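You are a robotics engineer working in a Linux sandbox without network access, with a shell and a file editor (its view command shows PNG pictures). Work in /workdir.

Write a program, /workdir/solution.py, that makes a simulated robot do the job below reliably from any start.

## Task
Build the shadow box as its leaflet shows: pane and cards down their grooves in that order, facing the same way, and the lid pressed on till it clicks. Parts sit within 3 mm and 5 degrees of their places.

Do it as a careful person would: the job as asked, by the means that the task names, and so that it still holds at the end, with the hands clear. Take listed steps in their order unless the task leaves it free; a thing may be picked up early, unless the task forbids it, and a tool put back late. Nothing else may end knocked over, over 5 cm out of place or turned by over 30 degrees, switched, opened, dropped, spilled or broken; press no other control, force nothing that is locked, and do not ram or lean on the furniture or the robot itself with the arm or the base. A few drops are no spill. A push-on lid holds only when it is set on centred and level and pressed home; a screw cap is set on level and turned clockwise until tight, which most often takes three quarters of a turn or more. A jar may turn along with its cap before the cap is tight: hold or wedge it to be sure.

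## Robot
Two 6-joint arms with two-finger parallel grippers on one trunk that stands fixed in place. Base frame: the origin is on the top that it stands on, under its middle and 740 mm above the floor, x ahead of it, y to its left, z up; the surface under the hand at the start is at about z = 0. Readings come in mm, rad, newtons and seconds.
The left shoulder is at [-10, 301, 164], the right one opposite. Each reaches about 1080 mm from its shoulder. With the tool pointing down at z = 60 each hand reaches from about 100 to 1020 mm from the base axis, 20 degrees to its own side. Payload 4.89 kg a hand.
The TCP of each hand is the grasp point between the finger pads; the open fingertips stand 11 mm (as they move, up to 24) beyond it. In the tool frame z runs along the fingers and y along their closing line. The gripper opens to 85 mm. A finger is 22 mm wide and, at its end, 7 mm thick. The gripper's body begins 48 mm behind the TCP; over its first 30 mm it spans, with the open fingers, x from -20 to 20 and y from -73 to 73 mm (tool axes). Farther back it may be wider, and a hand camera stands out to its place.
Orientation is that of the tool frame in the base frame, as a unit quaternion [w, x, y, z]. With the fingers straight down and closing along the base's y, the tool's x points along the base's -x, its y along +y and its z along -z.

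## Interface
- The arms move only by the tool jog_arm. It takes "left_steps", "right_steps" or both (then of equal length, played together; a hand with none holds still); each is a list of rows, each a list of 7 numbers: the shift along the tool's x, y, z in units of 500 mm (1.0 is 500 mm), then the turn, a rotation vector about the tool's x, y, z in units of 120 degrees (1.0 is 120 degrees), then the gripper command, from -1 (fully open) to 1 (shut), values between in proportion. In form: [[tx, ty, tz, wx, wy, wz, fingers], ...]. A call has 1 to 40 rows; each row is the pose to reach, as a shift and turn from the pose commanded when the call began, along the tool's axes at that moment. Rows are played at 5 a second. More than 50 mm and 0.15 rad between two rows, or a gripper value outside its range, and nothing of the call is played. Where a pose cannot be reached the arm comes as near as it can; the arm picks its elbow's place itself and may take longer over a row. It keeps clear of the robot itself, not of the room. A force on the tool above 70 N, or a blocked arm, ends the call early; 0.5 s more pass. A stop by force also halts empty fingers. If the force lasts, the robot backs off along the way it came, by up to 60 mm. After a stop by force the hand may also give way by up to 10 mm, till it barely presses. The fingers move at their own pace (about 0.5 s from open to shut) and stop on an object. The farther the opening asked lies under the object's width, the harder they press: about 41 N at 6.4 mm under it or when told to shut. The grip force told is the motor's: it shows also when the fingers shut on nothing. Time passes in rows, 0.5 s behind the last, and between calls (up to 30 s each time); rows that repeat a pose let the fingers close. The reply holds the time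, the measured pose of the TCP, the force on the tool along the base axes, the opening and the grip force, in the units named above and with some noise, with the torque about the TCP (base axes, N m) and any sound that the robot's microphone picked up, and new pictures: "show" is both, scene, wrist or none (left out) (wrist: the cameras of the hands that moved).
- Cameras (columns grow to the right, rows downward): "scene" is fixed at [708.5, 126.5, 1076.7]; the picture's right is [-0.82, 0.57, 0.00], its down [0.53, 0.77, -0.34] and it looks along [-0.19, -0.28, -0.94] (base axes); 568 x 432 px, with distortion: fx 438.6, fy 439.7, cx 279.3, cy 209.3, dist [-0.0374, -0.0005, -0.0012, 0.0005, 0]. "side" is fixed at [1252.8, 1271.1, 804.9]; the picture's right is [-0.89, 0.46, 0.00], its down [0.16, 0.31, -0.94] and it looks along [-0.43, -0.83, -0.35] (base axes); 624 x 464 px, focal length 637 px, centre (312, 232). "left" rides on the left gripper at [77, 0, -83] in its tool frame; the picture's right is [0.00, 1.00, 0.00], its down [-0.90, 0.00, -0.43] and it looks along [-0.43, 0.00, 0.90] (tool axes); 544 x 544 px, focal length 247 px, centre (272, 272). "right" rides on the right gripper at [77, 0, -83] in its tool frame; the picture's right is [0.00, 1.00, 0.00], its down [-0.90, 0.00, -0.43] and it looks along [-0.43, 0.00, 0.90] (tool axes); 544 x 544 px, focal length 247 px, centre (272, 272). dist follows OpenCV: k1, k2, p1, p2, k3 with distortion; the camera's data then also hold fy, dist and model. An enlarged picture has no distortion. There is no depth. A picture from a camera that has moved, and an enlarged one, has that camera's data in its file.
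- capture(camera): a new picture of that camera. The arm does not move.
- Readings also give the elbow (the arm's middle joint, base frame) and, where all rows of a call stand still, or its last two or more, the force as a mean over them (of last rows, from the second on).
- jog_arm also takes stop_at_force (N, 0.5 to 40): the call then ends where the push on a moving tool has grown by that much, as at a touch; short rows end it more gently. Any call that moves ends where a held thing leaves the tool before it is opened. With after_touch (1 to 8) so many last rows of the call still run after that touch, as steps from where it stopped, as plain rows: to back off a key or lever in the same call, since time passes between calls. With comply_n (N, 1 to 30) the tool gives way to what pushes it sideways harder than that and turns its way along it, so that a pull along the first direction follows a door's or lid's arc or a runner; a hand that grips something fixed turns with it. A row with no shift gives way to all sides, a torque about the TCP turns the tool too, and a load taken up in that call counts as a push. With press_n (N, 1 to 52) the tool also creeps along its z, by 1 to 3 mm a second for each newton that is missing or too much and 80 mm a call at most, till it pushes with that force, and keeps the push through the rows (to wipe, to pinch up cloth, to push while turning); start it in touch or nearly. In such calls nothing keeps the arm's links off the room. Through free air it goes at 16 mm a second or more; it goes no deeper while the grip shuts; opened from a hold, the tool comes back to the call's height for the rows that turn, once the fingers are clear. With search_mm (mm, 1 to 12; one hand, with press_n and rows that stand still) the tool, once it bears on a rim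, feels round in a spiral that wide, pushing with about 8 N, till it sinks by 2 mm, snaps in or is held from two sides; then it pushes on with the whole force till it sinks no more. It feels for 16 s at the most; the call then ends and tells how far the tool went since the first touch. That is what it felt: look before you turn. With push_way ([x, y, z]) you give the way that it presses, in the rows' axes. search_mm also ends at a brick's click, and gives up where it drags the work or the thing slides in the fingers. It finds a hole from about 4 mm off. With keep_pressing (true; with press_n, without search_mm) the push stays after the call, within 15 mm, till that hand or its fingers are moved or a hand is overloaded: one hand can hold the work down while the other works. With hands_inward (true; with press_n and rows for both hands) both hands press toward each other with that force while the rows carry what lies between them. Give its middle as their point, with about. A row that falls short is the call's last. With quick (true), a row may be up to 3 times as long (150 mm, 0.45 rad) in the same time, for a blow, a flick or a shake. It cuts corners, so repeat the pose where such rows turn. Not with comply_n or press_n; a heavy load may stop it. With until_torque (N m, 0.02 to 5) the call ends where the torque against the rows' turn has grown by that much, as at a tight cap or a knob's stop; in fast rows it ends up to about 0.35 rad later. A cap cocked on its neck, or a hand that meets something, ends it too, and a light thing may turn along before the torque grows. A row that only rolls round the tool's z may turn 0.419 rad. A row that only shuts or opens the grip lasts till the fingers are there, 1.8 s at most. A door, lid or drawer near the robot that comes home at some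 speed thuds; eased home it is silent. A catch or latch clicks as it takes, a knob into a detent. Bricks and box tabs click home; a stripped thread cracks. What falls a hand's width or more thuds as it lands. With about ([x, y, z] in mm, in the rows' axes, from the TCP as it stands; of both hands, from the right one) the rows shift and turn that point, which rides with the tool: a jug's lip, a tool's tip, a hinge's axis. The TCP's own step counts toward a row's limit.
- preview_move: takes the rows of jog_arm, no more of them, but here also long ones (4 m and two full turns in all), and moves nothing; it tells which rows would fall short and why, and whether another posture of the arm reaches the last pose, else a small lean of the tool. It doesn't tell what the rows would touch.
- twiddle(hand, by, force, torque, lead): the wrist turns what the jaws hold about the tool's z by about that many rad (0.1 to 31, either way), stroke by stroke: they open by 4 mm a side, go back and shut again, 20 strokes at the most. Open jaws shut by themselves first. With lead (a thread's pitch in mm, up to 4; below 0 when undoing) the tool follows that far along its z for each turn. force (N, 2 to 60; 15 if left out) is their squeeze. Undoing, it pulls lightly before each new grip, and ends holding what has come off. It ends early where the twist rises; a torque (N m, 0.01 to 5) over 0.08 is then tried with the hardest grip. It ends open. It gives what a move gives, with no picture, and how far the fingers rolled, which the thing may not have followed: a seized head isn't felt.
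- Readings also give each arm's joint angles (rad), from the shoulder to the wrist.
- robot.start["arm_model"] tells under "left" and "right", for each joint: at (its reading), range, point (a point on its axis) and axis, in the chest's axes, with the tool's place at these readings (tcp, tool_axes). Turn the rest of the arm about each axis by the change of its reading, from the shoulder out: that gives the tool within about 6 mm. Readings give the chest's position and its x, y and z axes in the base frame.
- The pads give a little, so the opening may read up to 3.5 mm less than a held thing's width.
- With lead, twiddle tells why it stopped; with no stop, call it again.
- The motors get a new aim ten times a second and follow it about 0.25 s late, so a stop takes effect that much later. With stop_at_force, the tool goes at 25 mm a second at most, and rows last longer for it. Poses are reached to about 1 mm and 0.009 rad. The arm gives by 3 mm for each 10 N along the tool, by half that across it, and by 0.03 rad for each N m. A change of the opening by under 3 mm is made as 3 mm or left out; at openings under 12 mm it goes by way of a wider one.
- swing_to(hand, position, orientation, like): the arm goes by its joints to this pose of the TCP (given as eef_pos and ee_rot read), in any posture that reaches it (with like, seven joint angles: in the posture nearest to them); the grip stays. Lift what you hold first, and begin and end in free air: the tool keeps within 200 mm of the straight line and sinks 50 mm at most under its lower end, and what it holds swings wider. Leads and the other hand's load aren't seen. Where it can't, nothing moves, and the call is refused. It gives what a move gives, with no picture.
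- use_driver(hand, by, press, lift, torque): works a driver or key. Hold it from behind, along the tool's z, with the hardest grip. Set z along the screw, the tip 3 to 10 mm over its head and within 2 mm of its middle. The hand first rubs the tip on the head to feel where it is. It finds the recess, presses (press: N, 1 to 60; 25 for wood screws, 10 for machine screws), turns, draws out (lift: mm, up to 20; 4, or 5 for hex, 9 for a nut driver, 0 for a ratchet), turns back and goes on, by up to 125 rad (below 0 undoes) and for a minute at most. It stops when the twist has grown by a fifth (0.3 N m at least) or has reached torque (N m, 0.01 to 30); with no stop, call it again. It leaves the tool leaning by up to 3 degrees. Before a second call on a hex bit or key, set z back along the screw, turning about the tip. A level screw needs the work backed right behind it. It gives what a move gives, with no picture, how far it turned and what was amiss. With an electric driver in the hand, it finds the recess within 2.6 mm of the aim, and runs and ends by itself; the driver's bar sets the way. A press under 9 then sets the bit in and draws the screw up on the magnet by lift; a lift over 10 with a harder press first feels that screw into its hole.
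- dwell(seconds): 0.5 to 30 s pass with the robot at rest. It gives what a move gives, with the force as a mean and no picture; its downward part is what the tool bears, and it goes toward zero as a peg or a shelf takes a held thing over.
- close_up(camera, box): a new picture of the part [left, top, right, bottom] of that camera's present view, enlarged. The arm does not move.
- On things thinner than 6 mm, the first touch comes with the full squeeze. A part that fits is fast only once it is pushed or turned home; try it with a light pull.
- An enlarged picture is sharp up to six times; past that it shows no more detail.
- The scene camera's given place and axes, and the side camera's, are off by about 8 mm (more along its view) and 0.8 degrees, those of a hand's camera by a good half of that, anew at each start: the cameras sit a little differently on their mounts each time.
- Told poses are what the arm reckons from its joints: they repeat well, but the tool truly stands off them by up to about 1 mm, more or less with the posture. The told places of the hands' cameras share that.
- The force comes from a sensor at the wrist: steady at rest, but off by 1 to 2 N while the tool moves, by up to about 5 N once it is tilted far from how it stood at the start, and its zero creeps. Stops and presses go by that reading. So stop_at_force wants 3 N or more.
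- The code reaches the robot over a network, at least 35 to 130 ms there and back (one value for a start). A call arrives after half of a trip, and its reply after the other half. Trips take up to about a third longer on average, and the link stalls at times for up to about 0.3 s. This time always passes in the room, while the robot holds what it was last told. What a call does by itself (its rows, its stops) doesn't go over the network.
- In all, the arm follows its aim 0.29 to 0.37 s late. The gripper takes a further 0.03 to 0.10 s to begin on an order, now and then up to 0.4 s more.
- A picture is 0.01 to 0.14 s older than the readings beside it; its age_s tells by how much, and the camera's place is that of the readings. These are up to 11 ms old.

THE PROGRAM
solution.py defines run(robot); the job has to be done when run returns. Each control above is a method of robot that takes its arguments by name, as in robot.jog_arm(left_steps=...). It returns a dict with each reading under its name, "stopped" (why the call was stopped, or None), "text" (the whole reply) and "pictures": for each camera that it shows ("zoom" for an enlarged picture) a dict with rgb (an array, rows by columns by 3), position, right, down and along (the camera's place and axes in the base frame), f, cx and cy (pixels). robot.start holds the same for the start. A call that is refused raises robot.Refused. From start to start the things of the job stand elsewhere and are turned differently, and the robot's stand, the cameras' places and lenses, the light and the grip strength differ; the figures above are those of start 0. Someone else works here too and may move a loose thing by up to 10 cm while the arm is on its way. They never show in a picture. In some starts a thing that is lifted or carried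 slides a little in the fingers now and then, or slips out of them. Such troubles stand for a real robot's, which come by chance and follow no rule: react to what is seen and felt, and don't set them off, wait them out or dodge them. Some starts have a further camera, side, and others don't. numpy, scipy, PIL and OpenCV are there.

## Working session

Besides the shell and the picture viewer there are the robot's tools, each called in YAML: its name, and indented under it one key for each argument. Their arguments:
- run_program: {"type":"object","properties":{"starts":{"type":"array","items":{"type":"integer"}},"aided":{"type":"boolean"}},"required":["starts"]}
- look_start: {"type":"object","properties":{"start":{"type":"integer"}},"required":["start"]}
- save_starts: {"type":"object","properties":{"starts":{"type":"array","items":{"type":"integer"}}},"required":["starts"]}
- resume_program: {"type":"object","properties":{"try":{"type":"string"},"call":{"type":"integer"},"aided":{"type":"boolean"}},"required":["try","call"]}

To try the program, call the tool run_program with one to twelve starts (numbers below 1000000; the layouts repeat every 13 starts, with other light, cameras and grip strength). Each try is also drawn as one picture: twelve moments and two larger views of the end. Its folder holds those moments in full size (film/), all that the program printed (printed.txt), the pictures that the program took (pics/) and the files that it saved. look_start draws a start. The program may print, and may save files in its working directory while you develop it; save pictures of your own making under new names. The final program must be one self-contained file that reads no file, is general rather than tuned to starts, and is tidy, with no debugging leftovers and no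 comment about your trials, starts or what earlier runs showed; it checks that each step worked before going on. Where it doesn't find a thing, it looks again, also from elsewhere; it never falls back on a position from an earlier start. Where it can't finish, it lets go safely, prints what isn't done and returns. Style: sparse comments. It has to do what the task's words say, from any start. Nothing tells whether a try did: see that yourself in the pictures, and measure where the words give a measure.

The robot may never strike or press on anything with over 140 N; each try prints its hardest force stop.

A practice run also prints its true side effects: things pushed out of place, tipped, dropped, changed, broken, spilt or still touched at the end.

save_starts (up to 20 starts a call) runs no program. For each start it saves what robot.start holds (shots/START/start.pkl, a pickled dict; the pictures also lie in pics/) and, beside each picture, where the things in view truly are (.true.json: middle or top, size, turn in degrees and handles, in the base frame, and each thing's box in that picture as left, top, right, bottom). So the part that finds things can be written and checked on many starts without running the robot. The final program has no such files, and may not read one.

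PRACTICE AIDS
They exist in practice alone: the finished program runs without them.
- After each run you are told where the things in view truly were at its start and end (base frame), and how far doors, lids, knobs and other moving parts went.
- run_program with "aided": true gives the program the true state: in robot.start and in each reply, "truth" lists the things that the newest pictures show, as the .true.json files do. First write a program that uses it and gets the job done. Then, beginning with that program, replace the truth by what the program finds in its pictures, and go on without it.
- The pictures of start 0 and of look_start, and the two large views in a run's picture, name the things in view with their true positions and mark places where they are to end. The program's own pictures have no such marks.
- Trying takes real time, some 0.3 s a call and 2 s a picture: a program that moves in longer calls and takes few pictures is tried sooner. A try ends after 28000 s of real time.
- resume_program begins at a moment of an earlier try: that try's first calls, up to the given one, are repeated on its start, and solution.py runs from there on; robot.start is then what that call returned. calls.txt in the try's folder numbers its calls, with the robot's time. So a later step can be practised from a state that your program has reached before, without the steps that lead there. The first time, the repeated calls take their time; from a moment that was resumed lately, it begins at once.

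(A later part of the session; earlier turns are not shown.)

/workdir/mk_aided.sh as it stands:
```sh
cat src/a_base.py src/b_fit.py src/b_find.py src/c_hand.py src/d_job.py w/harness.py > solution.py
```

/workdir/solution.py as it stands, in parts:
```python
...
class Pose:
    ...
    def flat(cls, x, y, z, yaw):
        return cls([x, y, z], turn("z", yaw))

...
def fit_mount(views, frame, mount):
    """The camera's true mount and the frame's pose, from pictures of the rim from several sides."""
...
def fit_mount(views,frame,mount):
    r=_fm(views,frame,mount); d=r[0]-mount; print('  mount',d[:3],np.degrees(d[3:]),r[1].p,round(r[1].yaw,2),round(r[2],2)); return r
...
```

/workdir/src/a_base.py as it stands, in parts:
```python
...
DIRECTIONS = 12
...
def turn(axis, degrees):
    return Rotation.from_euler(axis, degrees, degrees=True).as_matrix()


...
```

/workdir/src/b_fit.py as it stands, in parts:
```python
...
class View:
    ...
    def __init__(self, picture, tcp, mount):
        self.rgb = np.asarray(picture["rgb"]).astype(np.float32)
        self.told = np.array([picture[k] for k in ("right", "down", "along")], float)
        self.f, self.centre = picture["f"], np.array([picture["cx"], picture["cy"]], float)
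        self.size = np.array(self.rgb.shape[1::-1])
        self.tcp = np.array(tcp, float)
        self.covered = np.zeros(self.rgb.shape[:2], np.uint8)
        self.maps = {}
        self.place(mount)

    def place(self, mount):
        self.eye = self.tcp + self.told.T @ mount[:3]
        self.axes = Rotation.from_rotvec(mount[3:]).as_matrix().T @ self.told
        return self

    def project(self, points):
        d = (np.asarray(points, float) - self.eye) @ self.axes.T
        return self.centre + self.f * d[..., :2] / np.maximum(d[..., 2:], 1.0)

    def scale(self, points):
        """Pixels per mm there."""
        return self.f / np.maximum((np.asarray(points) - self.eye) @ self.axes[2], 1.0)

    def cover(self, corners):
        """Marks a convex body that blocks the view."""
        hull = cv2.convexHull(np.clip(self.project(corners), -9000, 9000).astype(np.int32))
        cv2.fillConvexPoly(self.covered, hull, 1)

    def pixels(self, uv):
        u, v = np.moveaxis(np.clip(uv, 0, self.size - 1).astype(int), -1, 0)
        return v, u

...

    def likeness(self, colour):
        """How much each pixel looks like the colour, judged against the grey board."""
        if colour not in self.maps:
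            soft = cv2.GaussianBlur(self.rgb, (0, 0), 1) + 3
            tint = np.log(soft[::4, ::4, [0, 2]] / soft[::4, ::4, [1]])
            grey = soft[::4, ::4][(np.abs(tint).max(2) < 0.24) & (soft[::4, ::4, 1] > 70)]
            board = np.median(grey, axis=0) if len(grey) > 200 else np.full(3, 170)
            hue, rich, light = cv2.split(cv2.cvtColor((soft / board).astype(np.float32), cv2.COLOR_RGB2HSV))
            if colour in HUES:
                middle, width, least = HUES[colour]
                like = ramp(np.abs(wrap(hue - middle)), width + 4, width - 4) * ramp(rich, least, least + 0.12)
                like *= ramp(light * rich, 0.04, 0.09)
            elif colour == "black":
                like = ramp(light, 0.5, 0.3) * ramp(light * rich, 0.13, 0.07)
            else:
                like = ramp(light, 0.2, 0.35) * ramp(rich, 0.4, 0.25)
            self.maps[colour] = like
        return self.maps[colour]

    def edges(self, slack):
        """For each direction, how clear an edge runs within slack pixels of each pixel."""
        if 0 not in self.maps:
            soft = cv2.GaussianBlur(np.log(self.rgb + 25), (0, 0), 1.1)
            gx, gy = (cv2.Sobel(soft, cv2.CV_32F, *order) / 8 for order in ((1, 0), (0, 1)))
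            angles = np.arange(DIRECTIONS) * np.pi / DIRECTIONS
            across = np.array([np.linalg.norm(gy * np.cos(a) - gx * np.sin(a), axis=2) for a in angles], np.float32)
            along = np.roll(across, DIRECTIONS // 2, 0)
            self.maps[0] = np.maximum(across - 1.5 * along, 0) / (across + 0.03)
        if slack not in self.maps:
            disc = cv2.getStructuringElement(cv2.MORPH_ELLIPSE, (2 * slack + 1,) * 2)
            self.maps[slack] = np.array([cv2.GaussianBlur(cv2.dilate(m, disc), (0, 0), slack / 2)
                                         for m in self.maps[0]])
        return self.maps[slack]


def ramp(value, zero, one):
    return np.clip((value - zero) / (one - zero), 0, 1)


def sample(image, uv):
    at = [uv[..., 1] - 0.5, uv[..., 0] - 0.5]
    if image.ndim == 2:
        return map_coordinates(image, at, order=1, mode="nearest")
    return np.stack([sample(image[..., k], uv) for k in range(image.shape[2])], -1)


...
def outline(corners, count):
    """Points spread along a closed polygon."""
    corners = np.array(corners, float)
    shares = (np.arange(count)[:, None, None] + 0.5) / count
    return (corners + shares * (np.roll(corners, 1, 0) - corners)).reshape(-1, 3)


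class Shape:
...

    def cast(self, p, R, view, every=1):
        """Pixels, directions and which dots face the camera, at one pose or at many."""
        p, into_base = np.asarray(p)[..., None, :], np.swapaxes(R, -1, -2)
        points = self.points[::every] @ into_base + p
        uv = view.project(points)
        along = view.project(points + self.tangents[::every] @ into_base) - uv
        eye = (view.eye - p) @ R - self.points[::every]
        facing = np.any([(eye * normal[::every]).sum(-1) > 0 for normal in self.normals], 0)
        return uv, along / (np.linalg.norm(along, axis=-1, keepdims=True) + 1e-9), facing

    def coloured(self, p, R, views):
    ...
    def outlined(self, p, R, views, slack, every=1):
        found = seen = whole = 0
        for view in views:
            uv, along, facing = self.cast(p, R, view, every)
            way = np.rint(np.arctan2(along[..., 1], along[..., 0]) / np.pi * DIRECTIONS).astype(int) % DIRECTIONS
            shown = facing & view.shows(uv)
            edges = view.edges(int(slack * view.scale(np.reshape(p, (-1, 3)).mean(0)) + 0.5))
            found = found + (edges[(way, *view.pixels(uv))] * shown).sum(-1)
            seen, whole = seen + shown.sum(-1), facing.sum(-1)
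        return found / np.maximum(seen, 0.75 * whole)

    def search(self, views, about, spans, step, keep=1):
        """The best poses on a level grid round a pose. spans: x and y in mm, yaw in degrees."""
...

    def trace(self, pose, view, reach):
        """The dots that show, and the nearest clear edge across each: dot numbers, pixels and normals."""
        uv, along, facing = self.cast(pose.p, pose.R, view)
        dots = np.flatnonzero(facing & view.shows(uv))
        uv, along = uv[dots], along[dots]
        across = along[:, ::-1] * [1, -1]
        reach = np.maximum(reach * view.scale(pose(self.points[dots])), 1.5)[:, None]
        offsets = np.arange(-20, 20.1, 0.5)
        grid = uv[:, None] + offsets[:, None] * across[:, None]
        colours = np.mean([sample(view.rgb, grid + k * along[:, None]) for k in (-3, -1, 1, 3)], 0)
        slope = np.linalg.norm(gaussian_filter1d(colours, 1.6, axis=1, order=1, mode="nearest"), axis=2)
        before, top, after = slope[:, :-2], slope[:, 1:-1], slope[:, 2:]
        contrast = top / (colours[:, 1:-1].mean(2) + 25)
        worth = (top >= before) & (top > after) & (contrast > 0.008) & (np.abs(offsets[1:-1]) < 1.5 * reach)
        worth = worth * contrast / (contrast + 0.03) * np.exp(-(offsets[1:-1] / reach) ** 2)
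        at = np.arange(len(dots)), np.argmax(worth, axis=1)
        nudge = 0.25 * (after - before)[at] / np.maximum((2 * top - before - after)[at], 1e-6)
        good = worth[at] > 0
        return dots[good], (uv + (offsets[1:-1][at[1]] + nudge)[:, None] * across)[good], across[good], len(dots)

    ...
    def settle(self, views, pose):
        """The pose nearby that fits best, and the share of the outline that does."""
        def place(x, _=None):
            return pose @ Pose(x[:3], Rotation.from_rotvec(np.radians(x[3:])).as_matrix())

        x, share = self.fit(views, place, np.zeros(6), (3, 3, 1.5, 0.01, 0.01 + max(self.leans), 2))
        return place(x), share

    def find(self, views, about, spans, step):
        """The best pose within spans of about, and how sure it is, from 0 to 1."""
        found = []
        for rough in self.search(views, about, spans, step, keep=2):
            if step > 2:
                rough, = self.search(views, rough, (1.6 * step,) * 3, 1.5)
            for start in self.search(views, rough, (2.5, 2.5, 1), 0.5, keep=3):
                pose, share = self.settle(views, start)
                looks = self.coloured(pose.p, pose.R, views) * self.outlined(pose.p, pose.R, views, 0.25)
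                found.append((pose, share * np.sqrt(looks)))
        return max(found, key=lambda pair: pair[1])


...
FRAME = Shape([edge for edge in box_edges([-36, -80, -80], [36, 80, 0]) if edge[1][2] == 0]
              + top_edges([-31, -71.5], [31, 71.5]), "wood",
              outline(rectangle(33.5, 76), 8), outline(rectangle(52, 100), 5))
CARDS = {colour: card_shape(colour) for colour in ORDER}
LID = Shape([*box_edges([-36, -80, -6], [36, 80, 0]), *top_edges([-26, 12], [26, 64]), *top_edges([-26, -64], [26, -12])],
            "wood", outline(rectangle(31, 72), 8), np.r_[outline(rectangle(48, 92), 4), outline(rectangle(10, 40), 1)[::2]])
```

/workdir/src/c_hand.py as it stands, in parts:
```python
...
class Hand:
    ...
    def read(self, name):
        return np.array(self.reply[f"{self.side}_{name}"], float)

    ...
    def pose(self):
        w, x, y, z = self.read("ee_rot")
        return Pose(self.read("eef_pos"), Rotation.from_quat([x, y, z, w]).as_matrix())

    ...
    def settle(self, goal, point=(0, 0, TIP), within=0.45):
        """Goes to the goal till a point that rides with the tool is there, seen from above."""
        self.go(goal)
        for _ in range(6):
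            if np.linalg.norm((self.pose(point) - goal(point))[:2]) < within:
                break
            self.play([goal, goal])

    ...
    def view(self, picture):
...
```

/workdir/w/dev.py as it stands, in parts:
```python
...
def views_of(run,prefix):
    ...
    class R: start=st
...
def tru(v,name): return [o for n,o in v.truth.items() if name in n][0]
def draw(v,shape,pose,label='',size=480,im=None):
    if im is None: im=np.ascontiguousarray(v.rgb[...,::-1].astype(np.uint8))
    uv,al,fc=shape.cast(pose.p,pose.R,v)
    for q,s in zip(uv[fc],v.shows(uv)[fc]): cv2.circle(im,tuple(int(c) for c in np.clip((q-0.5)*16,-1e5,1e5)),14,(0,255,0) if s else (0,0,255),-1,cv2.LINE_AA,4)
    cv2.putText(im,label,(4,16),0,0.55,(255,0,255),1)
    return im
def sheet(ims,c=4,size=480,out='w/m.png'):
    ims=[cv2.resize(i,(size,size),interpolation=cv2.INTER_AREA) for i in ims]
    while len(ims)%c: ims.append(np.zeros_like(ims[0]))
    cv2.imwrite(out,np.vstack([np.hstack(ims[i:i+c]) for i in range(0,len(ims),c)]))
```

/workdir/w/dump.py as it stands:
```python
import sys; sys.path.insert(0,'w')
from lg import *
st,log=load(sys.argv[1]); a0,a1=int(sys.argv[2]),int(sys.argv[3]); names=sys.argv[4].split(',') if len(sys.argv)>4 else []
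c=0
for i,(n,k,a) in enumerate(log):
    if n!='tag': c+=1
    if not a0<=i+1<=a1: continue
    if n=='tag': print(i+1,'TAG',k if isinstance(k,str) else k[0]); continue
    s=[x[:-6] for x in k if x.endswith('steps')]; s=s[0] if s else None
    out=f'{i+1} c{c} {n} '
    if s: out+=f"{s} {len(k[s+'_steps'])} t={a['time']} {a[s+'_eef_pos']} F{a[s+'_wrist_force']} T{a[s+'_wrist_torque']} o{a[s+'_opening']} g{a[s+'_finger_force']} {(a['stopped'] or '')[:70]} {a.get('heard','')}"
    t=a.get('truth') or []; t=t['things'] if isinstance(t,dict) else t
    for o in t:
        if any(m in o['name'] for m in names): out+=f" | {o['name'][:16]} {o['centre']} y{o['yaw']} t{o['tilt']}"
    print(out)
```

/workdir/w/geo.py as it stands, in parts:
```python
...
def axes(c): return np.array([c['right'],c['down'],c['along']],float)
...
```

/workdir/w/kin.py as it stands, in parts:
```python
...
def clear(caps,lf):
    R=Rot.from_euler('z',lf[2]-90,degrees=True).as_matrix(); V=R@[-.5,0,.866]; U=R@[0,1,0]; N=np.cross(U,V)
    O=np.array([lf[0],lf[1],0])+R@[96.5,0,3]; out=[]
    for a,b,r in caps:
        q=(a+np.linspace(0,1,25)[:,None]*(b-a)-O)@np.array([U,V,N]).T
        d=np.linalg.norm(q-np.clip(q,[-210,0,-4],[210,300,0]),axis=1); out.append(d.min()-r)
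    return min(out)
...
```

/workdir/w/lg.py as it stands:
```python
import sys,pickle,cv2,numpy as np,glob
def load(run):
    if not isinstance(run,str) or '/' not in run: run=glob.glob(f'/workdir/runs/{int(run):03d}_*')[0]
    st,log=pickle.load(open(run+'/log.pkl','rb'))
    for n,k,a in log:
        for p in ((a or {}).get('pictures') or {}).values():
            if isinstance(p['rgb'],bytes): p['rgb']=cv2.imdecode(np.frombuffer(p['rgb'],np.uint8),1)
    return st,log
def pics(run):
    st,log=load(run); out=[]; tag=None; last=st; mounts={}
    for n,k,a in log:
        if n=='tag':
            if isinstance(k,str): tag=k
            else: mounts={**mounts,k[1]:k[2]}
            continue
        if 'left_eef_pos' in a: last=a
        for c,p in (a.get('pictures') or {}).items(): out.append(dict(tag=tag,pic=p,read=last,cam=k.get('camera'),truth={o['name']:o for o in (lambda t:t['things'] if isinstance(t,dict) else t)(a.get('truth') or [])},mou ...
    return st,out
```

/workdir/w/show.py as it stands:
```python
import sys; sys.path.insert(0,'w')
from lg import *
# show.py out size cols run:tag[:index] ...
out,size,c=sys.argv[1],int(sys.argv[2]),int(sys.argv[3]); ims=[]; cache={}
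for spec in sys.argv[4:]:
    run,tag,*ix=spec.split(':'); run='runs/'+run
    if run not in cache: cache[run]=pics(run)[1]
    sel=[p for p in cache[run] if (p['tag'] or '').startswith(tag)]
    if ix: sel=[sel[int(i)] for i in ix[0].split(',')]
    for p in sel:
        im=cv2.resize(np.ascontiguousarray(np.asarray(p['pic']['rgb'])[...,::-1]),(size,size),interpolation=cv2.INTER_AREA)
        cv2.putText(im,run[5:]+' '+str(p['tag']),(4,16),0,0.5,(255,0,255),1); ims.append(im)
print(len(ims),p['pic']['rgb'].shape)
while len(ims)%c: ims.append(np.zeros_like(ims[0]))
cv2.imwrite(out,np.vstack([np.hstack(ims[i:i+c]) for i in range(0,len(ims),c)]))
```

```bash
cd /workdir && ls -la --time-style=full-iso runs/010_start1*/printed.txt runs/010_start1*/solution.py | awk '{print $7,$9}' | sort | head -30; cat > w/t20.py <<'EOF'
from dev import *
import resource
def rss(): return resource.getrusage(resource.RUSAGE_SELF).ru_maxrss//1024
V=list(views_of('010_start103','calibrate'))[:4]
print('loaded',rss()); t=time.process_time()
h=V[0].hand
r=fit_mount(V,Pose.flat(447,-97,129,0),h.told_mount); print(r[0]-h.told_mount,r[1].p,r[2]); print('after',rss(),time.process_time()-t,[list(v.maps) for v in V])
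EOF
PYTHONPATH=w python3 w/t20.py
```

```text
06:59:57.273572151 runs/010_start101/solution.py
06:59:59.482489479 runs/010_start111/solution.py
06:59:59.809325170 runs/010_start104/solution.py
07:00:00.678773118 runs/010_start109/solution.py
07:00:21.929502371 runs/010_start107/solution.py
07:00:24.481343779 runs/010_start103/solution.py
07:00:24.772546192 runs/010_start102/solution.py
07:00:25.736669964 runs/010_start110/solution.py
07:00:34.116440159 runs/010_start104/printed.txt
07:00:35.816440221 runs/010_start111/printed.txt
07:00:48.189443936 runs/010_start112/solution.py
07:00:48.985907639 runs/010_start105/solution.py
07:00:50.388031705 runs/010_start106/solution.py
07:00:50.533181496 runs/010_start108/solution.py
07:00:53.646077751 runs/010_start109/printed.txt
07:01:16.668441714 runs/010_start102/printed.txt
07:24:34.960492820 runs/010_start103/printed.txt
07:25:44.224495352 runs/010_start101/printed.txt
07:25:51.976495635 runs/010_start110/printed.txt
07:26:08.476496238 runs/010_start105/printed.txt
07:26:19.092496626 runs/010_start107/printed.txt
07:27:16.476498724 runs/010_start108/printed.txt
07:27:20.768498880 runs/010_start106/printed.txt
07:27:35.576499422 runs/010_start112/printed.txtTraceback (most recent call last):
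  File "/workdir/w/t20.py", line 1, in <module>
    from dev import *
  File "/workdir/w/dev.py", line 2, in <module>
    from lg import *
  File "/workdir/w/lg.py", line 1, in <module>
    import sys,pickle,cv2,numpy as np,glob
ModuleNotFoundError: No module named 'cv2'
```

```bash
cd /workdir && head -24 runs/010_start106/printed.txt | cut -c1-200; python3 w/dump.py runs/010_start106 0 1000 yellow | grep -E " c(2[3-9]) " | cut -c1-300;  python3 w/dump.py runs/010_start107 0 1000 black | grep -E " c(12[2-6]) " | cut -c1-300; grep -h "see_frame" runs/010_start1*/printed.txt | awk '{print}' | python3 -c "
import sys,re
for l in sys.stdin:
    e=[float(x) for x in re.search(r'err \[(.*?)\]',l).group(1).split()]
    if abs(e[1])>2: print(l.strip())
"; python3 w/show.py w/m.png 500 3 "010_start106:survey yellow:0,1,2" "010_start106:pick_card yellow"
```

```text
  5 locate box frame [ 446.2 -101.2  128.8] 0.1 sure 0.82 err [ 1.2 -1.2 -1.2] 0.1 tilt 0
== yellow 5
  5 locate yellow [ 344.3 -343.   109.4] -0.1 sure 0.76 err [ 0.5 -1.   0.5] -0.1 tilt 2
  mount [-0.3 -2.3 -1.2] [-0.3  0.1  0.1] [ 445.  -100.7  130.2] -0.01 0.93
  chose left -90 [-0.   4.2 -3.4] room 68
  15 pick_card yellow [ 343.6 -342.6  108.9] -0.2 sure 0.80 err [ 0.2 -0.6 -0.1] -0.2 tilt 2
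   [stop] 26 stopped in row 7 (left hand): the held thing left the tool; the commanded p [341.2, -338.3, 221.6] [0.8, 0.5, 0.9] [-0.04, 0.11, -0.04]
  32 locate yellow [ 341.3 -362.2  108.9] 0.3 sure 0.19 err [  5.1 -12.2 -10.1] 0.3 tilt 9
  36 locate yellow [ 337.8 -356.3  108.7] 0.3 sure 0.59 err [  1.4  -6.3 -10.2] 0.3 tilt 9
  chose left -90 [-0.   4.2 -3.4] room 59
  38 pick_card yellow [ 338.1 -360.1  108.7] 0.5 sure 0.16 err [  1.7 -10.1 -10.2] 0.5 tilt 9
  42 locate yellow [ 339.2 -359.5  109.1] -0.4 sure 0.20 err [ 3.9 -9.6 -9.8] -0.4 tilt 9
  46 locate yellow [ 337.6 -354.8  109.2] 0.1 sure 0.59 err [ 1.2 -4.8 -9.8] 0.1 tilt 9
  chose left -90 [-0.   4.2 -3.4] room 60
  48 pick_card yellow [ 339.  -361.2  108.9] -1.0 sure 0.16 err [  3.3 -11.2 -10.1] -1.0 tilt 9
  end [-107. -250.   -1.] 90.0 9
== pink 48
  52 locate pink [372.8  99.2 109.3] -0.3 sure 0.47 err [1.5 1.2 0.3] -0.3 tilt 0
  chose left -90 [-0.   4.2 -3.4] room 113
  54 pick_card pink [373.   97.7 109.2] -0.1 sure 0.75 err [ 0.2 -0.3  0.2] -0.1 tilt 0
  61 see_frame box frame [ 445.  -100.9  130.1] 0.0 sure 0.71 err [-0.  -0.9  0.1] 0.0 tilt 0
  slide [ 0.1  0.4 -0.1] tilt 0 grip 26.0
  71 see_frame box frame [ 445.1 -100.8  130. ] 0.0 sure 0.72 err [ 0.1 -0.8 -0. ] 0.0 tilt 0
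  end [-18.  -1.   3.] 90.0 0
39 c23 jog_arm left 2 t=74.0 [340.7, -338.6, 105.6] F[0.7, 0.7, 0.6] T[-0.09, 0.09, -0.01] o30.0 g0.1   | yellow scenery c [342.0, -342.0, 59.0] y90.0 t2
40 c24 jog_arm left 2 t=75.4 [340.8, -338.6, 105.6] F[1.0, 0.6, 1.2] T[-0.05, 0.14, -0.03] o30.0 g0.1   | yellow scenery c [342.0, -342.0, 59.0] y90.0 t2
41 c25 jog_arm left 4 t=77.4 [341.2, -338.3, 105.7] F[-0.3, 2.0, 5.0] T[0.03, 0.24, 0.03] o1.9 g26.9   | yellow scenery c [341.0, -342.0, 59.0] y90.0 t0
42 c26 jog_arm left 10 t=79.5 [341.2, -338.3, 221.6] F[0.8, 0.5, 0.9] T[-0.04, 0.11, -0.04] o0.0 g24.9 stopped in row 7 (left hand): the held thing left the tool; the comman  | yellow scenery c [338.0, -350.0, 69.0] y90.0 t9
43 c27 jog_arm left 4 t=81.5 [341.2, -338.4, 221.5] F[0.3, 0.8, 0.0] T[-0.1, 0.03, -0.03] o30.0 g0.1   | yellow scenery c [338.0, -350.0, 69.0] y90.0 t9
44 c28 jog_arm left 4 t=83.2 [341.0, -338.0, 260.3] F[0.1, 0.6, 0.5] T[-0.06, 0.01, -0.04] o30.0 g0.1   | yellow scenery c [338.0, -350.0, 69.0] y90.0 t9
45 c29 jog_arm left 20 t=88.3 [312.2, -39.7, 428.3] F[1.3, 0.9, 0.1] T[-0.15, 0.13, -0.03] o30.0 g0.0   | yellow scenery c [338.0, -350.0, 69.0] y90.0 t9
176 c122 jog_arm right 2 t=390.1 [500.8, -117.2, 105.3] F[0.5, 0.4, 0.4] T[-0.06, 0.07, 0.0] o30.0 g0.2   | black scenery ca [501.0, -120.0, 59.0] y90.0 t2
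177 c123 jog_arm right 4 t=392.3 [500.6, -117.2, 105.6] F[-0.1, -0.1, 0.2] T[0.01, 0.14, 0.03] o1.6 g22.5   | black scenery ca [500.0, -120.0, 59.0] y90.0 t0
178 c124 jog_arm right 10 t=394.3 [500.7, -116.9, 210.5] F[-0.4, 0.1, 0.3] T[0.0, -0.03, 0.0] o0.0 g22.8 stopped in row 6 (right hand): the held thing left the tool; the comma  | black scenery ca [500.0, -120.0, 59.0] y90.0 t0
179 c125 jog_arm right 4 t=396.3 [500.6, -116.9, 210.6] F[0.3, 0.0, 0.0] T[0.0, 0.07, 0.0] o30.0 g0.0   | black scenery ca [500.0, -120.0, 59.0] y90.0 t0
180 c126 jog_arm right 4 t=398.1 [500.5, -117.2, 260.0] F[0.7, 0.3, -0.1] T[-0.04, 0.11, -0.02] o30.0 g0.0   | black scenery ca [500.0, -120.0, 59.0] y90.0 t0
99 see_frame box frame [445.6 -41.8 130.4] 0.1 sure 0.66 err [0.6 8.2 0.4] 0.1 tilt 0
103 see_frame box frame [445.8 -41.7 130. ] 0.1 sure 0.67 err [ 0.8  8.3 -0. ] 0.1 tilt 0
98 see_frame box frame [445.  -91.9 130. ] -0.1 sure 0.63 err [ 0.   8.1 -0. ] -0.1 tilt 0
112 see_frame box frame [445.1 -92.4 129.9] -0.1 sure 0.63 err [ 0.1  7.6 -0.1] -0.1 tilt 0
158 see_frame box frame [445.  -92.1 130.2] -0.0 sure 0.64 err [-0.   7.9  0.2] -0.0 tilt 0
162 see_frame box frame [445.  -92.4 129.7] -0.1 sure 0.64 err [-0.   7.6 -0.3] -0.1 tilt 0
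162 see_frame box frame [445.2  41.  129.1] -0.3 sure 0.60 err [ 0.2 -9.  -0.9] -0.3 tilt 0
166 see_frame box frame [445.   41.  129.3] -0.3 sure 0.64 err [-0.  -9.  -0.7] -0.3 tilt 0
6 (544, 544, 3)
```

View /workdir/w/m.png

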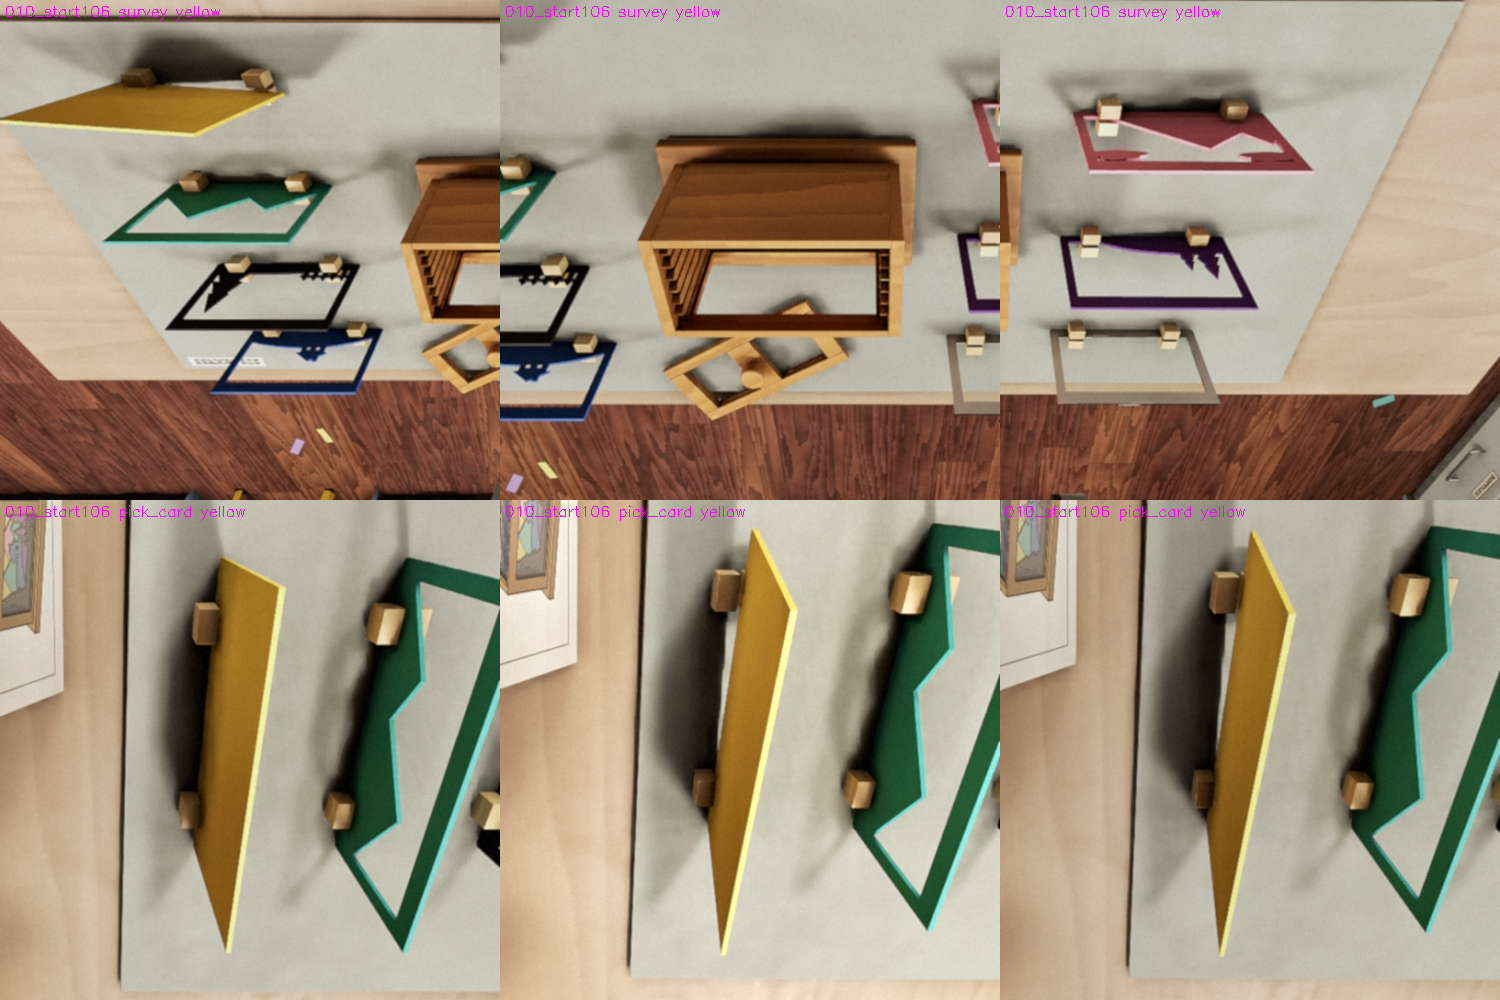

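```bash
cd /workdir && python3 -c "import mujoco" 2>&1 | tail -1; grep -h slide runs/010_start1*/printed.txt | awk -F'[][]' '{split($2,a," "); if (a[3]<-1.5) print}'; cat > w/t21.py <<'EOF'
from dev import *
ims=[]
for run in ('010_start105','010_start106','010_start108'):
    n=0
    for v in views_of(run,'see_frame'):
        t=tru(v,'box frame'); P=Pose.flat(t['centre'][0],t['centre'][1],130,t['yaw']-90)
        a,s=FRAME.find([v],P,(12,12,5),1.5)
        if abs(a.p[1]-P.p[1])>3:
            b,s2=FRAME.find([v],P,(1.5,1.5,1),1.5)
            def parts(p): return (FRAME.settle([v],p)[1],FRAME.coloured(p.p,p.R,[v]),FRAME.outlined(p.p,p.R,[v],0.25))
            print(run,v.tag,a.p-P.p,round(s,2),np.array(parts(a)),b.p-P.p,round(s2,2),np.array(parts(b)))
            if n<2: ims.append(draw(v,FRAME,a,run+v.tag))
            n+=1
sheet(ims,3,520)
EOF
python3 w/t21.py
```

```text
  slide [-0.8  0.7 -3.4] tilt 0 grip 23.2
  slide [ 0.5  0.7 -5.9] tilt 1 grip 26.5
  slide [  0.2  -0.  -20.7] tilt 0 grip 22.8
010_start105 see_frame blue [0.6  8.2  0.41] 0.66 [0.9  0.86 0.62] [ 0.58 -0.36  0.2 ] 0.62 [0.9  0.67 0.7 ]
010_start105 see_frame blue [ 0.76  8.25 -0.02] 0.67 [0.91 0.88 0.62] [ 0.7  -0.31 -0.2 ] 0.65 [0.9  0.72 0.7 ]
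010_start106 see_frame blue [ 0.04  8.07 -0.  ] 0.63 [0.89 0.86 0.59] [ 0.05 -0.52 -0.33] 0.6 [0.89 0.69 0.66]
010_start106 see_frame blue [ 0.09  7.62 -0.1 ] 0.64 [0.88 0.87 0.61] [ 0.09 -0.96 -0.3 ] 0.63 [0.92 0.69 0.68]
010_start106 see_frame black [-0.04  7.86  0.21] 0.64 [0.89 0.87 0.59] [-0.08 -0.78 -0.13] 0.63 [0.91 0.7  0.68]
010_start106 see_frame black [-0.01  7.64 -0.28] 0.65 [0.9  0.87 0.59] [-0.03 -0.95 -0.54] 0.62 [0.9  0.71 0.67]
010_start108 see_frame pane [ 0.01 -8.85 -0.62] 0.6 [0.89 0.75 0.6 ] [ 0.06 -0.32 -0.73] 0.58 [0.84 0.65 0.72]
010_start108 see_frame pane [ 0.2  -9.   -0.81] 0.59 [0.89 0.74 0.61] [ 0.16 -0.45 -1.  ] 0.58 [0.88 0.6  0.73]
010_start108 see_frame pane [-0.01 -9.   -0.74] 0.64 [0.9  0.83 0.61] [-0.02 -0.49 -0.85] 0.63 [0.85 0.74 0.73]
```

View /workdir/w/m.png

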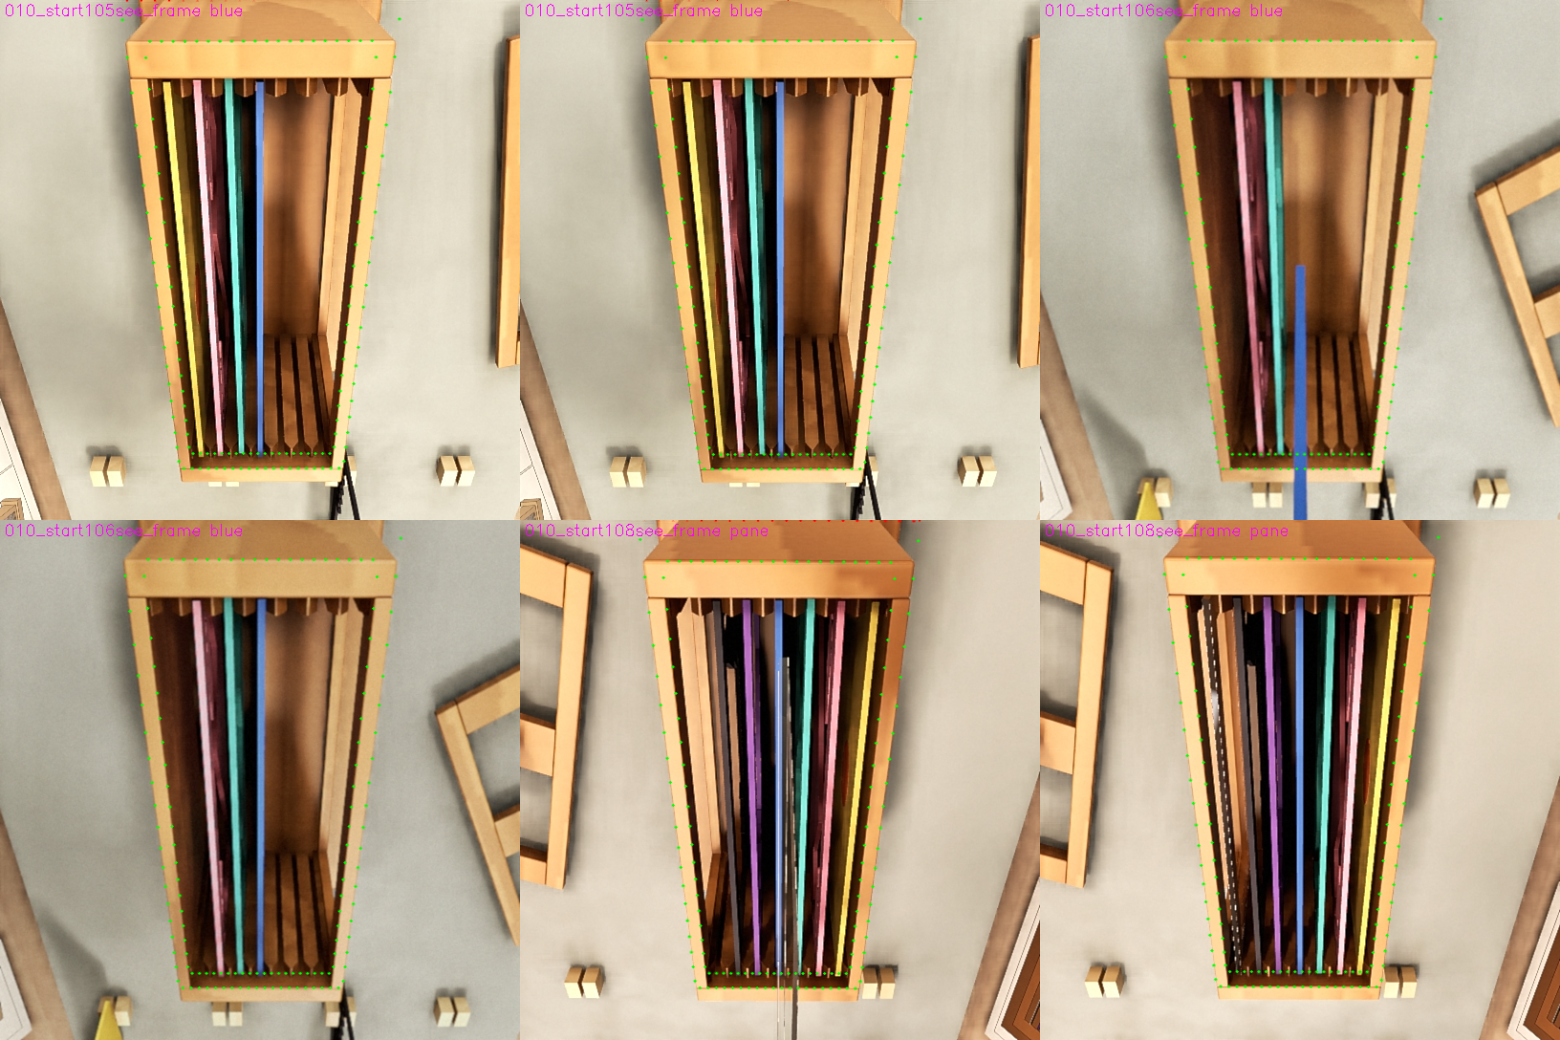

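```bash
cd /workdir && grep -B4 -A3 -- "-20.7" runs/010_start1*/printed.txt | cut -c1-170; grep -l -E "slide \[.* -(3.4|5.9)\]" runs/010_start1*/printed.txt; python3 - <<'EOF'
s=open('src/b_fit.py').read()
a=s.index("            angles = np.arange(DIRECTIONS)"); b=s.index("        if slack not in self.maps:")
s=s[:a]+'''            xx, xy, yy = ((a * b).sum(2) for a, b in ((gx, gx), (gx, gy), (gy, gy)))
            self.maps[0] = np.empty((DIRECTIONS, *xx.shape), np.uint8)
            for way, clarity in enumerate(self.maps[0]):
                c, s = (float(f(way * np.pi / DIRECTIONS)) for f in (np.cos, np.sin))
                power = yy * c * c - 2 * xy * c * s + xx * s * s
                across, along = np.sqrt(np.abs(power)), np.sqrt(np.abs(xx + yy - power))
                clarity[:] = 255 * np.maximum(across - 1.5 * along, 0) / (across + 0.03)
'''+s[b:]
s=s.replace("found = found + (edges[(way, *view.pixels(uv))] * shown).sum(-1)","found = found + (edges[(way, *view.pixels(uv))] * shown).sum(-1) / 255")
s=s.replace("looks = self.coloured(pose.p, pose.R, views) * self.outlined(pose.p, pose.R, views, 0.25)","looks = ramp(self.coloured(pose.p, pose.R, views), 0, 0.5) * self.outlined(pose.p, pose.R, views, 0.25)")
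open('src/b_fit.py','w').write(s)
EOF
python3 w/t20.py; python3 w/t21.py; python3 - <<'EOF'
import sys; sys.path.insert(0,'w')
from dev import *
import cProfile,pstats
V=list(views_of('010_start103','calibrate'))[:4]; h=V[0].hand
S=list(views_of('010_start103','survey'))[:3]
cProfile.run("fit_mount(V,Pose.flat(447,-97,129,0),h.told_mount); [CARDS[c].find(S,Pose.flat(480,0,109,0),(200,440,8),4) for c in ('pane','black','teal')]",'/tmp/p')
pstats.Stats('/tmp/p').sort_stats('cumtime').print_stats(22)
import resource; print(resource.getrusage(resource.RUSAGE_SELF).ru_maxrss//1024)
EOF
```

```text
runs/010_start107/printed.txt-  30 locate pink [368.7 315.1 109.4] 0.5 sure 0.67 err [-0.8 -4.9  0.4] 0.5 tilt 0
runs/010_start107/printed.txt-  chose left 90 [-0.  -4.2 -3.4] room 43
runs/010_start107/printed.txt-  32 pick_card pink [370.4 319.7 108.5] -0.1 sure 0.74 err [ 0.3 -0.3 -0.5] -0.1 tilt 0
runs/010_start107/printed.txt-  39 see_frame box frame [445.2  99.2 130.1] -0.2 sure 0.66 err [ 0.2 -0.8  0.1] -0.2 tilt 0
runs/010_start107/printed.txt:  slide [  0.2  -0.  -20.7] tilt 0 grip 22.8
runs/010_start107/printed.txt-  51 see_frame box frame [445.2  99.6 129.8] -0.2 sure 0.73 err [ 0.2 -0.4 -0.2] -0.2 tilt 0
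runs/010_start107/printed.txt-  end [-18.  -1.   3.] 90.0 0
runs/010_start107/printed.txt-== teal 51
runs/010_start105/printed.txt
runs/010_start106/printed.txt
loaded 143
[-6.16 -4.98 -4.63 -0.01  0.    0.  ] [ 444.97 -100.17  129.81] 0.903125
after 197 9.747640347 [['wood', 0, 5, 2, 1, 3], ['wood', 0, 5, 2, 1], ['wood', 0, 4, 2, 1], ['wood', 0, 5, 3, 1, 2]]
Mon Dec 28 07:33:36 2026    /tmp/p

         5434419 function calls (5419596 primitive calls) in 51.473 seconds

   Ordered by: cumulative time
   List reduced from 324 to 22 due to restriction <22>

   ncalls  tottime  percall  cumtime  percall filename:lineno(function)
        1    0.000    0.000   51.473   51.473 {built-in method builtins.exec}
        1    0.000    0.000   51.472   51.472 <string>:1(<module>)
       35    0.003    0.000   51.267    1.465 <string>:229(find)
      119    0.097    0.001   36.710    0.308 <string>:163(search)
      987    1.544    0.002   20.374    0.021 <string>:152(outlined)
      987    0.011    0.000   16.341    0.017 <string>:139(coloured)
     1869    2.999    0.002   16.315    0.009 <string>:140(share)
        1    0.000    0.000   15.971   15.971 <string>:50(fit_mount)
      211    0.018    0.000   14.525    0.069 <string>:202(fit)
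      210    0.002    0.000   14.362    0.068 <string>:221(settle)
     2367    3.858    0.002   14.326    0.006 <string>:129(cast)
    58333   12.089    0.000   12.107    0.000 <string>:23(project)
   133881   10.087    0.000   10.087    0.000 {method 'reduce' of 'numpy.ufunc' objects}
     5286    2.712    0.001    9.062    0.002 <string>:40(shows)
      750    0.643    0.001    6.219    0.008 <string>:182(trace)


471Traceback (most recent call last):
  File "/workdir/w/t21.py", line 14, in <module>
    sheet(ims,3,520)
    ~~~~~^^^^^^^^^^^
  File "/workdir/w/dev.py", line 25, in sheet
    cv2.imwrite(out,np.vstack([np.hstack(ims[i:i+c]) for i in range(0,len(ims),c)]))
                    ~~~~~~~~~^^^^^^^^^^^^^^^^^^^^^^^^^^^^^^^^^^^^^^^^^^^^^^^^^^^^^^
    return _nx.concatenate(arrs, 0, dtype=dtype, casting=casting)
           ~~~~~~~~~~~~~~~^^^^^^^^^^^^^^^^^^^^^^^^^^^^^^^^^^^^^^^
ValueError: need at least one array to concatenate
```

```bash
cd /workdir && cp -r src src_v2 && python3 - <<'EOF'
s=open('src/b_fit.py').read()
s=s.replace('''        self.covered = np.zeros(self.rgb.shape[:2], np.uint8)
''','''        self.clear = np.pad(np.ones(self.size[::-1] - 6, np.uint8), 3)
''')
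s=s.replace("cv2.fillConvexPoly(self.covered, hull, 1)","cv2.fillConvexPoly(self.clear, hull, 0)")
a=s.index("    def pixels(self, uv):"); b=s.index("    def likeness(")
s=s[:a]+'''    def pixel(self, u, v):
        """The number of the pixel there; the picture's margin stands for all that lies beyond it."""
        width, height = (int(n) for n in self.size)
        return np.clip(v, 0, height - 1).astype(np.int32) * width + np.clip(u, 0, width - 1).astype(np.int32)

    def shows(self, uv):
        return self.clear.take(self.pixel(uv[..., 0], uv[..., 1])) > 0

    def sights(self, p, R, points):
        """For many poses of a thing, the slopes of the rays to its points, and their pixels."""
        x, y, z = turned(self.axes @ R, points) + np.float32((p - self.eye) @ self.axes.T).T[..., None]
        reach = 1 / np.maximum(z, 1)
        x, y = x * reach, y * reach
        f, cx, cy = (float(n) for n in (self.f, *self.centre))
        return x, y, self.pixel(cx + f * x, cy + f * y)

'''+s[b:]
s=s.replace('''def sample(image, uv):''','''def turned(R, points):
    """x, y and z of the points, for each of many turns."""
    return np.float32(np.swapaxes(R, 0, 1)) @ np.float32(points.T)


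def sample(image, uv):''')
a=s.index("    def cast(self, p, R, view"); b=s.index("    def trace(")
s=s[:a]+'''    def facing(self, p, R, view, dots=slice(None)):
        """For many poses, which dots lie on a face that is turned to the camera."""
        eye = np.float32((view.eye - p)[:, None] @ R)[:, 0]
        first, second = (eye @ np.float32(n[dots].T) > (n * self.points)[dots].sum(1) for n in self.normals)
        return first | second

    def coloured(self, p, R, views):
        def share(spots, least):
            found = seen = 0
            for view in views:
                pixels = view.sights(p, R, spots)[2]
                shown = view.clear.take(pixels)
                found = found + (view.likeness(self.colour).take(pixels) * shown).sum(1)
                seen = seen + shown.sum(1)
            return found / np.maximum(seen, least)

        own = share(self.spots, 0.6 * len(self.spots))
        return own if self.beside is None else own * ramp(own - share(self.beside, 1), 0, 0.3)

    def outlined(self, p, R, views, slack, every=1):
        found = seen = whole = 0
        dots = slice(every // 2, None, every)
        for view in views:
            x, y, pixels = view.sights(p, R, self.points[dots])
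            dx, dy, dz = turned(view.axes @ R, self.tangents[dots])
            way = np.rint(np.arctan2(dy - y * dz, dx - x * dz) * (DIRECTIONS / np.pi)).astype(np.int32) % DIRECTIONS
            facing = self.facing(p, R, view, dots)
            shown = facing * view.clear.take(pixels)
            edges = view.edges(int(slack * view.scale(p.mean(0)) + 0.5))
            found = found + (edges.take(way * view.clear.size + pixels) * shown).sum(1) / 255
            seen, whole = seen + shown.sum(1), facing.sum(1)
        return found / np.maximum(seen, 0.75 * whole)

    def rate(self, p, R, views, slack, every):
        """How well each of many poses matches the pictures, in colour and, where that is fair, in outline."""
        def batches(numbers):
            return np.array_split(numbers, len(numbers) // 1000 + 1)

        scores = np.concatenate([self.coloured(p[k], R[k], views) for k in batches(np.arange(len(p)))])
        scores[scores < 0.5 * scores.max()] = 0
        for k in batches(np.flatnonzero(scores)):
            if len(k):
                scores[k] = np.sqrt(scores[k]) * self.outlined(p[k], R[k], views, slack, every)
        return scores

    def search(self, views, about, spans, step, keep=1):
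        """The best poses on a level grid round a pose. spans: x and y in mm, yaw in degrees."""
        steps = (step, step, 0.9 * step)
        x, y, yaws = (size * np.arange(-(span // size), span // size + 1) for span, size in zip(spans, steps))
        places = about.p + np.array([(a, b, 0) for a in x for b in y])
        turns = np.array([turn("z", about.yaw + yaw) @ turn("y", lean) for yaw in yaws for lean in self.leans], "f")
        scores = self.rate(np.tile(np.float32(places), (len(turns), 1)), np.repeat(turns, len(places), 0), views,
                           0.6 * step, 2).reshape(len(turns), -1)
        best, left = [], scores.max(0)
        for _ in range(keep):
            k = np.argmax(left)
            best.append(Pose(places[k], Rotation.from_matrix(turns[np.argmax(scores[:, k])]).as_matrix()))
            left[(np.abs(places - places[k]) < 2.5 * step).all(1)] = -1
        return best

'''+s[b:]
s=s.replace('''        uv, along, facing = self.cast(pose.p, pose.R, view)
        dots = np.flatnonzero(facing & view.shows(uv))
        uv, along = uv[dots], along[dots]
''','''        uv = view.project(pose(self.points))
        dots = np.flatnonzero(self.facing(pose.p[None], pose.R[None], view)[0] & view.shows(uv))
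        uv, along = uv[dots], view.project(pose(self.points + self.tangents)[dots]) - uv[dots]
        along /= np.linalg.norm(along, axis=1, keepdims=True) + 1e-9
''')
s=s.replace('''                pose, share = self.settle(views, start)
                looks = ramp(self.coloured(pose.p, pose.R, views), 0, 0.5) * self.outlined(pose.p, pose.R, views, 0.25)
                found.append((pose, share * np.sqrt(looks)))
''','''                found.append(self.settle(views, start))
''')
s=s.replace('''        """The pose nearby that fits best, and the share of the outline that does."""''','''        """The pose nearby that fits best, and how sure it is, from 0 to 1."""''')
s=s.replace('''        return place(x), share
''','''        pose = place(x)
        at = pose.p[None], pose.R[None], views
        return pose, share * np.sqrt(ramp(self.coloured(*at), 0, 0.5) * self.outlined(*at, 0.25))[0]
''')
s=s.replace('''"""The best pose within spans of about, and how sure it is, from 0 to 1."""''','''"""The best pose within spans of about, and how sure it is."""''')
open('src/b_fit.py','w').write(s)
s=open('w/dev.py').read()
s=s.replace("uv,al,fc=shape.cast(pose.p,pose.R,v)","uv=v.project(pose(shape.points)); fc=shape.facing(pose.p[None],pose.R[None],v)[0]")
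open('w/dev.py','w').write(s)
EOF
python3 w/t20.py; python3 - <<'EOF'
import sys; sys.path.insert(0,'w')
from dev import *
S=list(views_of('010_start103','survey'))[:3]
import resource
for sh,z,yw in [(CARDS[c],109,8) for c in ('pane','black','teal')]+[(FRAME,130,45),(LID,21,90)]:
    t=time.process_time(); p,s=sh.find(S,Pose.flat(480,0,z,0),(200,440,yw),4); print(sh.colour,p.p,round(s,2),round(time.process_time()-t,1),resource.getrusage(resource.RUSAGE_SELF).ru_maxrss//1024)
EOF
```

```text
loaded 143
[-6.16 -4.98 -4.63 -0.01  0.    0.  ] [ 444.97 -100.17  129.81] 0.903125
after 199 8.724631368999999 [['wood', 0, 5, 2, 1, 3], ['wood', 0, 5, 2, 1], ['wood', 0, 4, 2, 1], ['wood', 0, 5, 3, 1, 2]]
pane [586.18 134.22 105.89] 0.61 2.0 190
black [ 509.76 -303.65  108.43] 0.5 1.0 208
teal [ 427.53 -303.4   107.31] 0.54 1.0 210
wood [448.97 -95.71 126.5 ] 0.76 1.6 231
wood [616.3  -34.    16.67] 0.7 2.8 267
```

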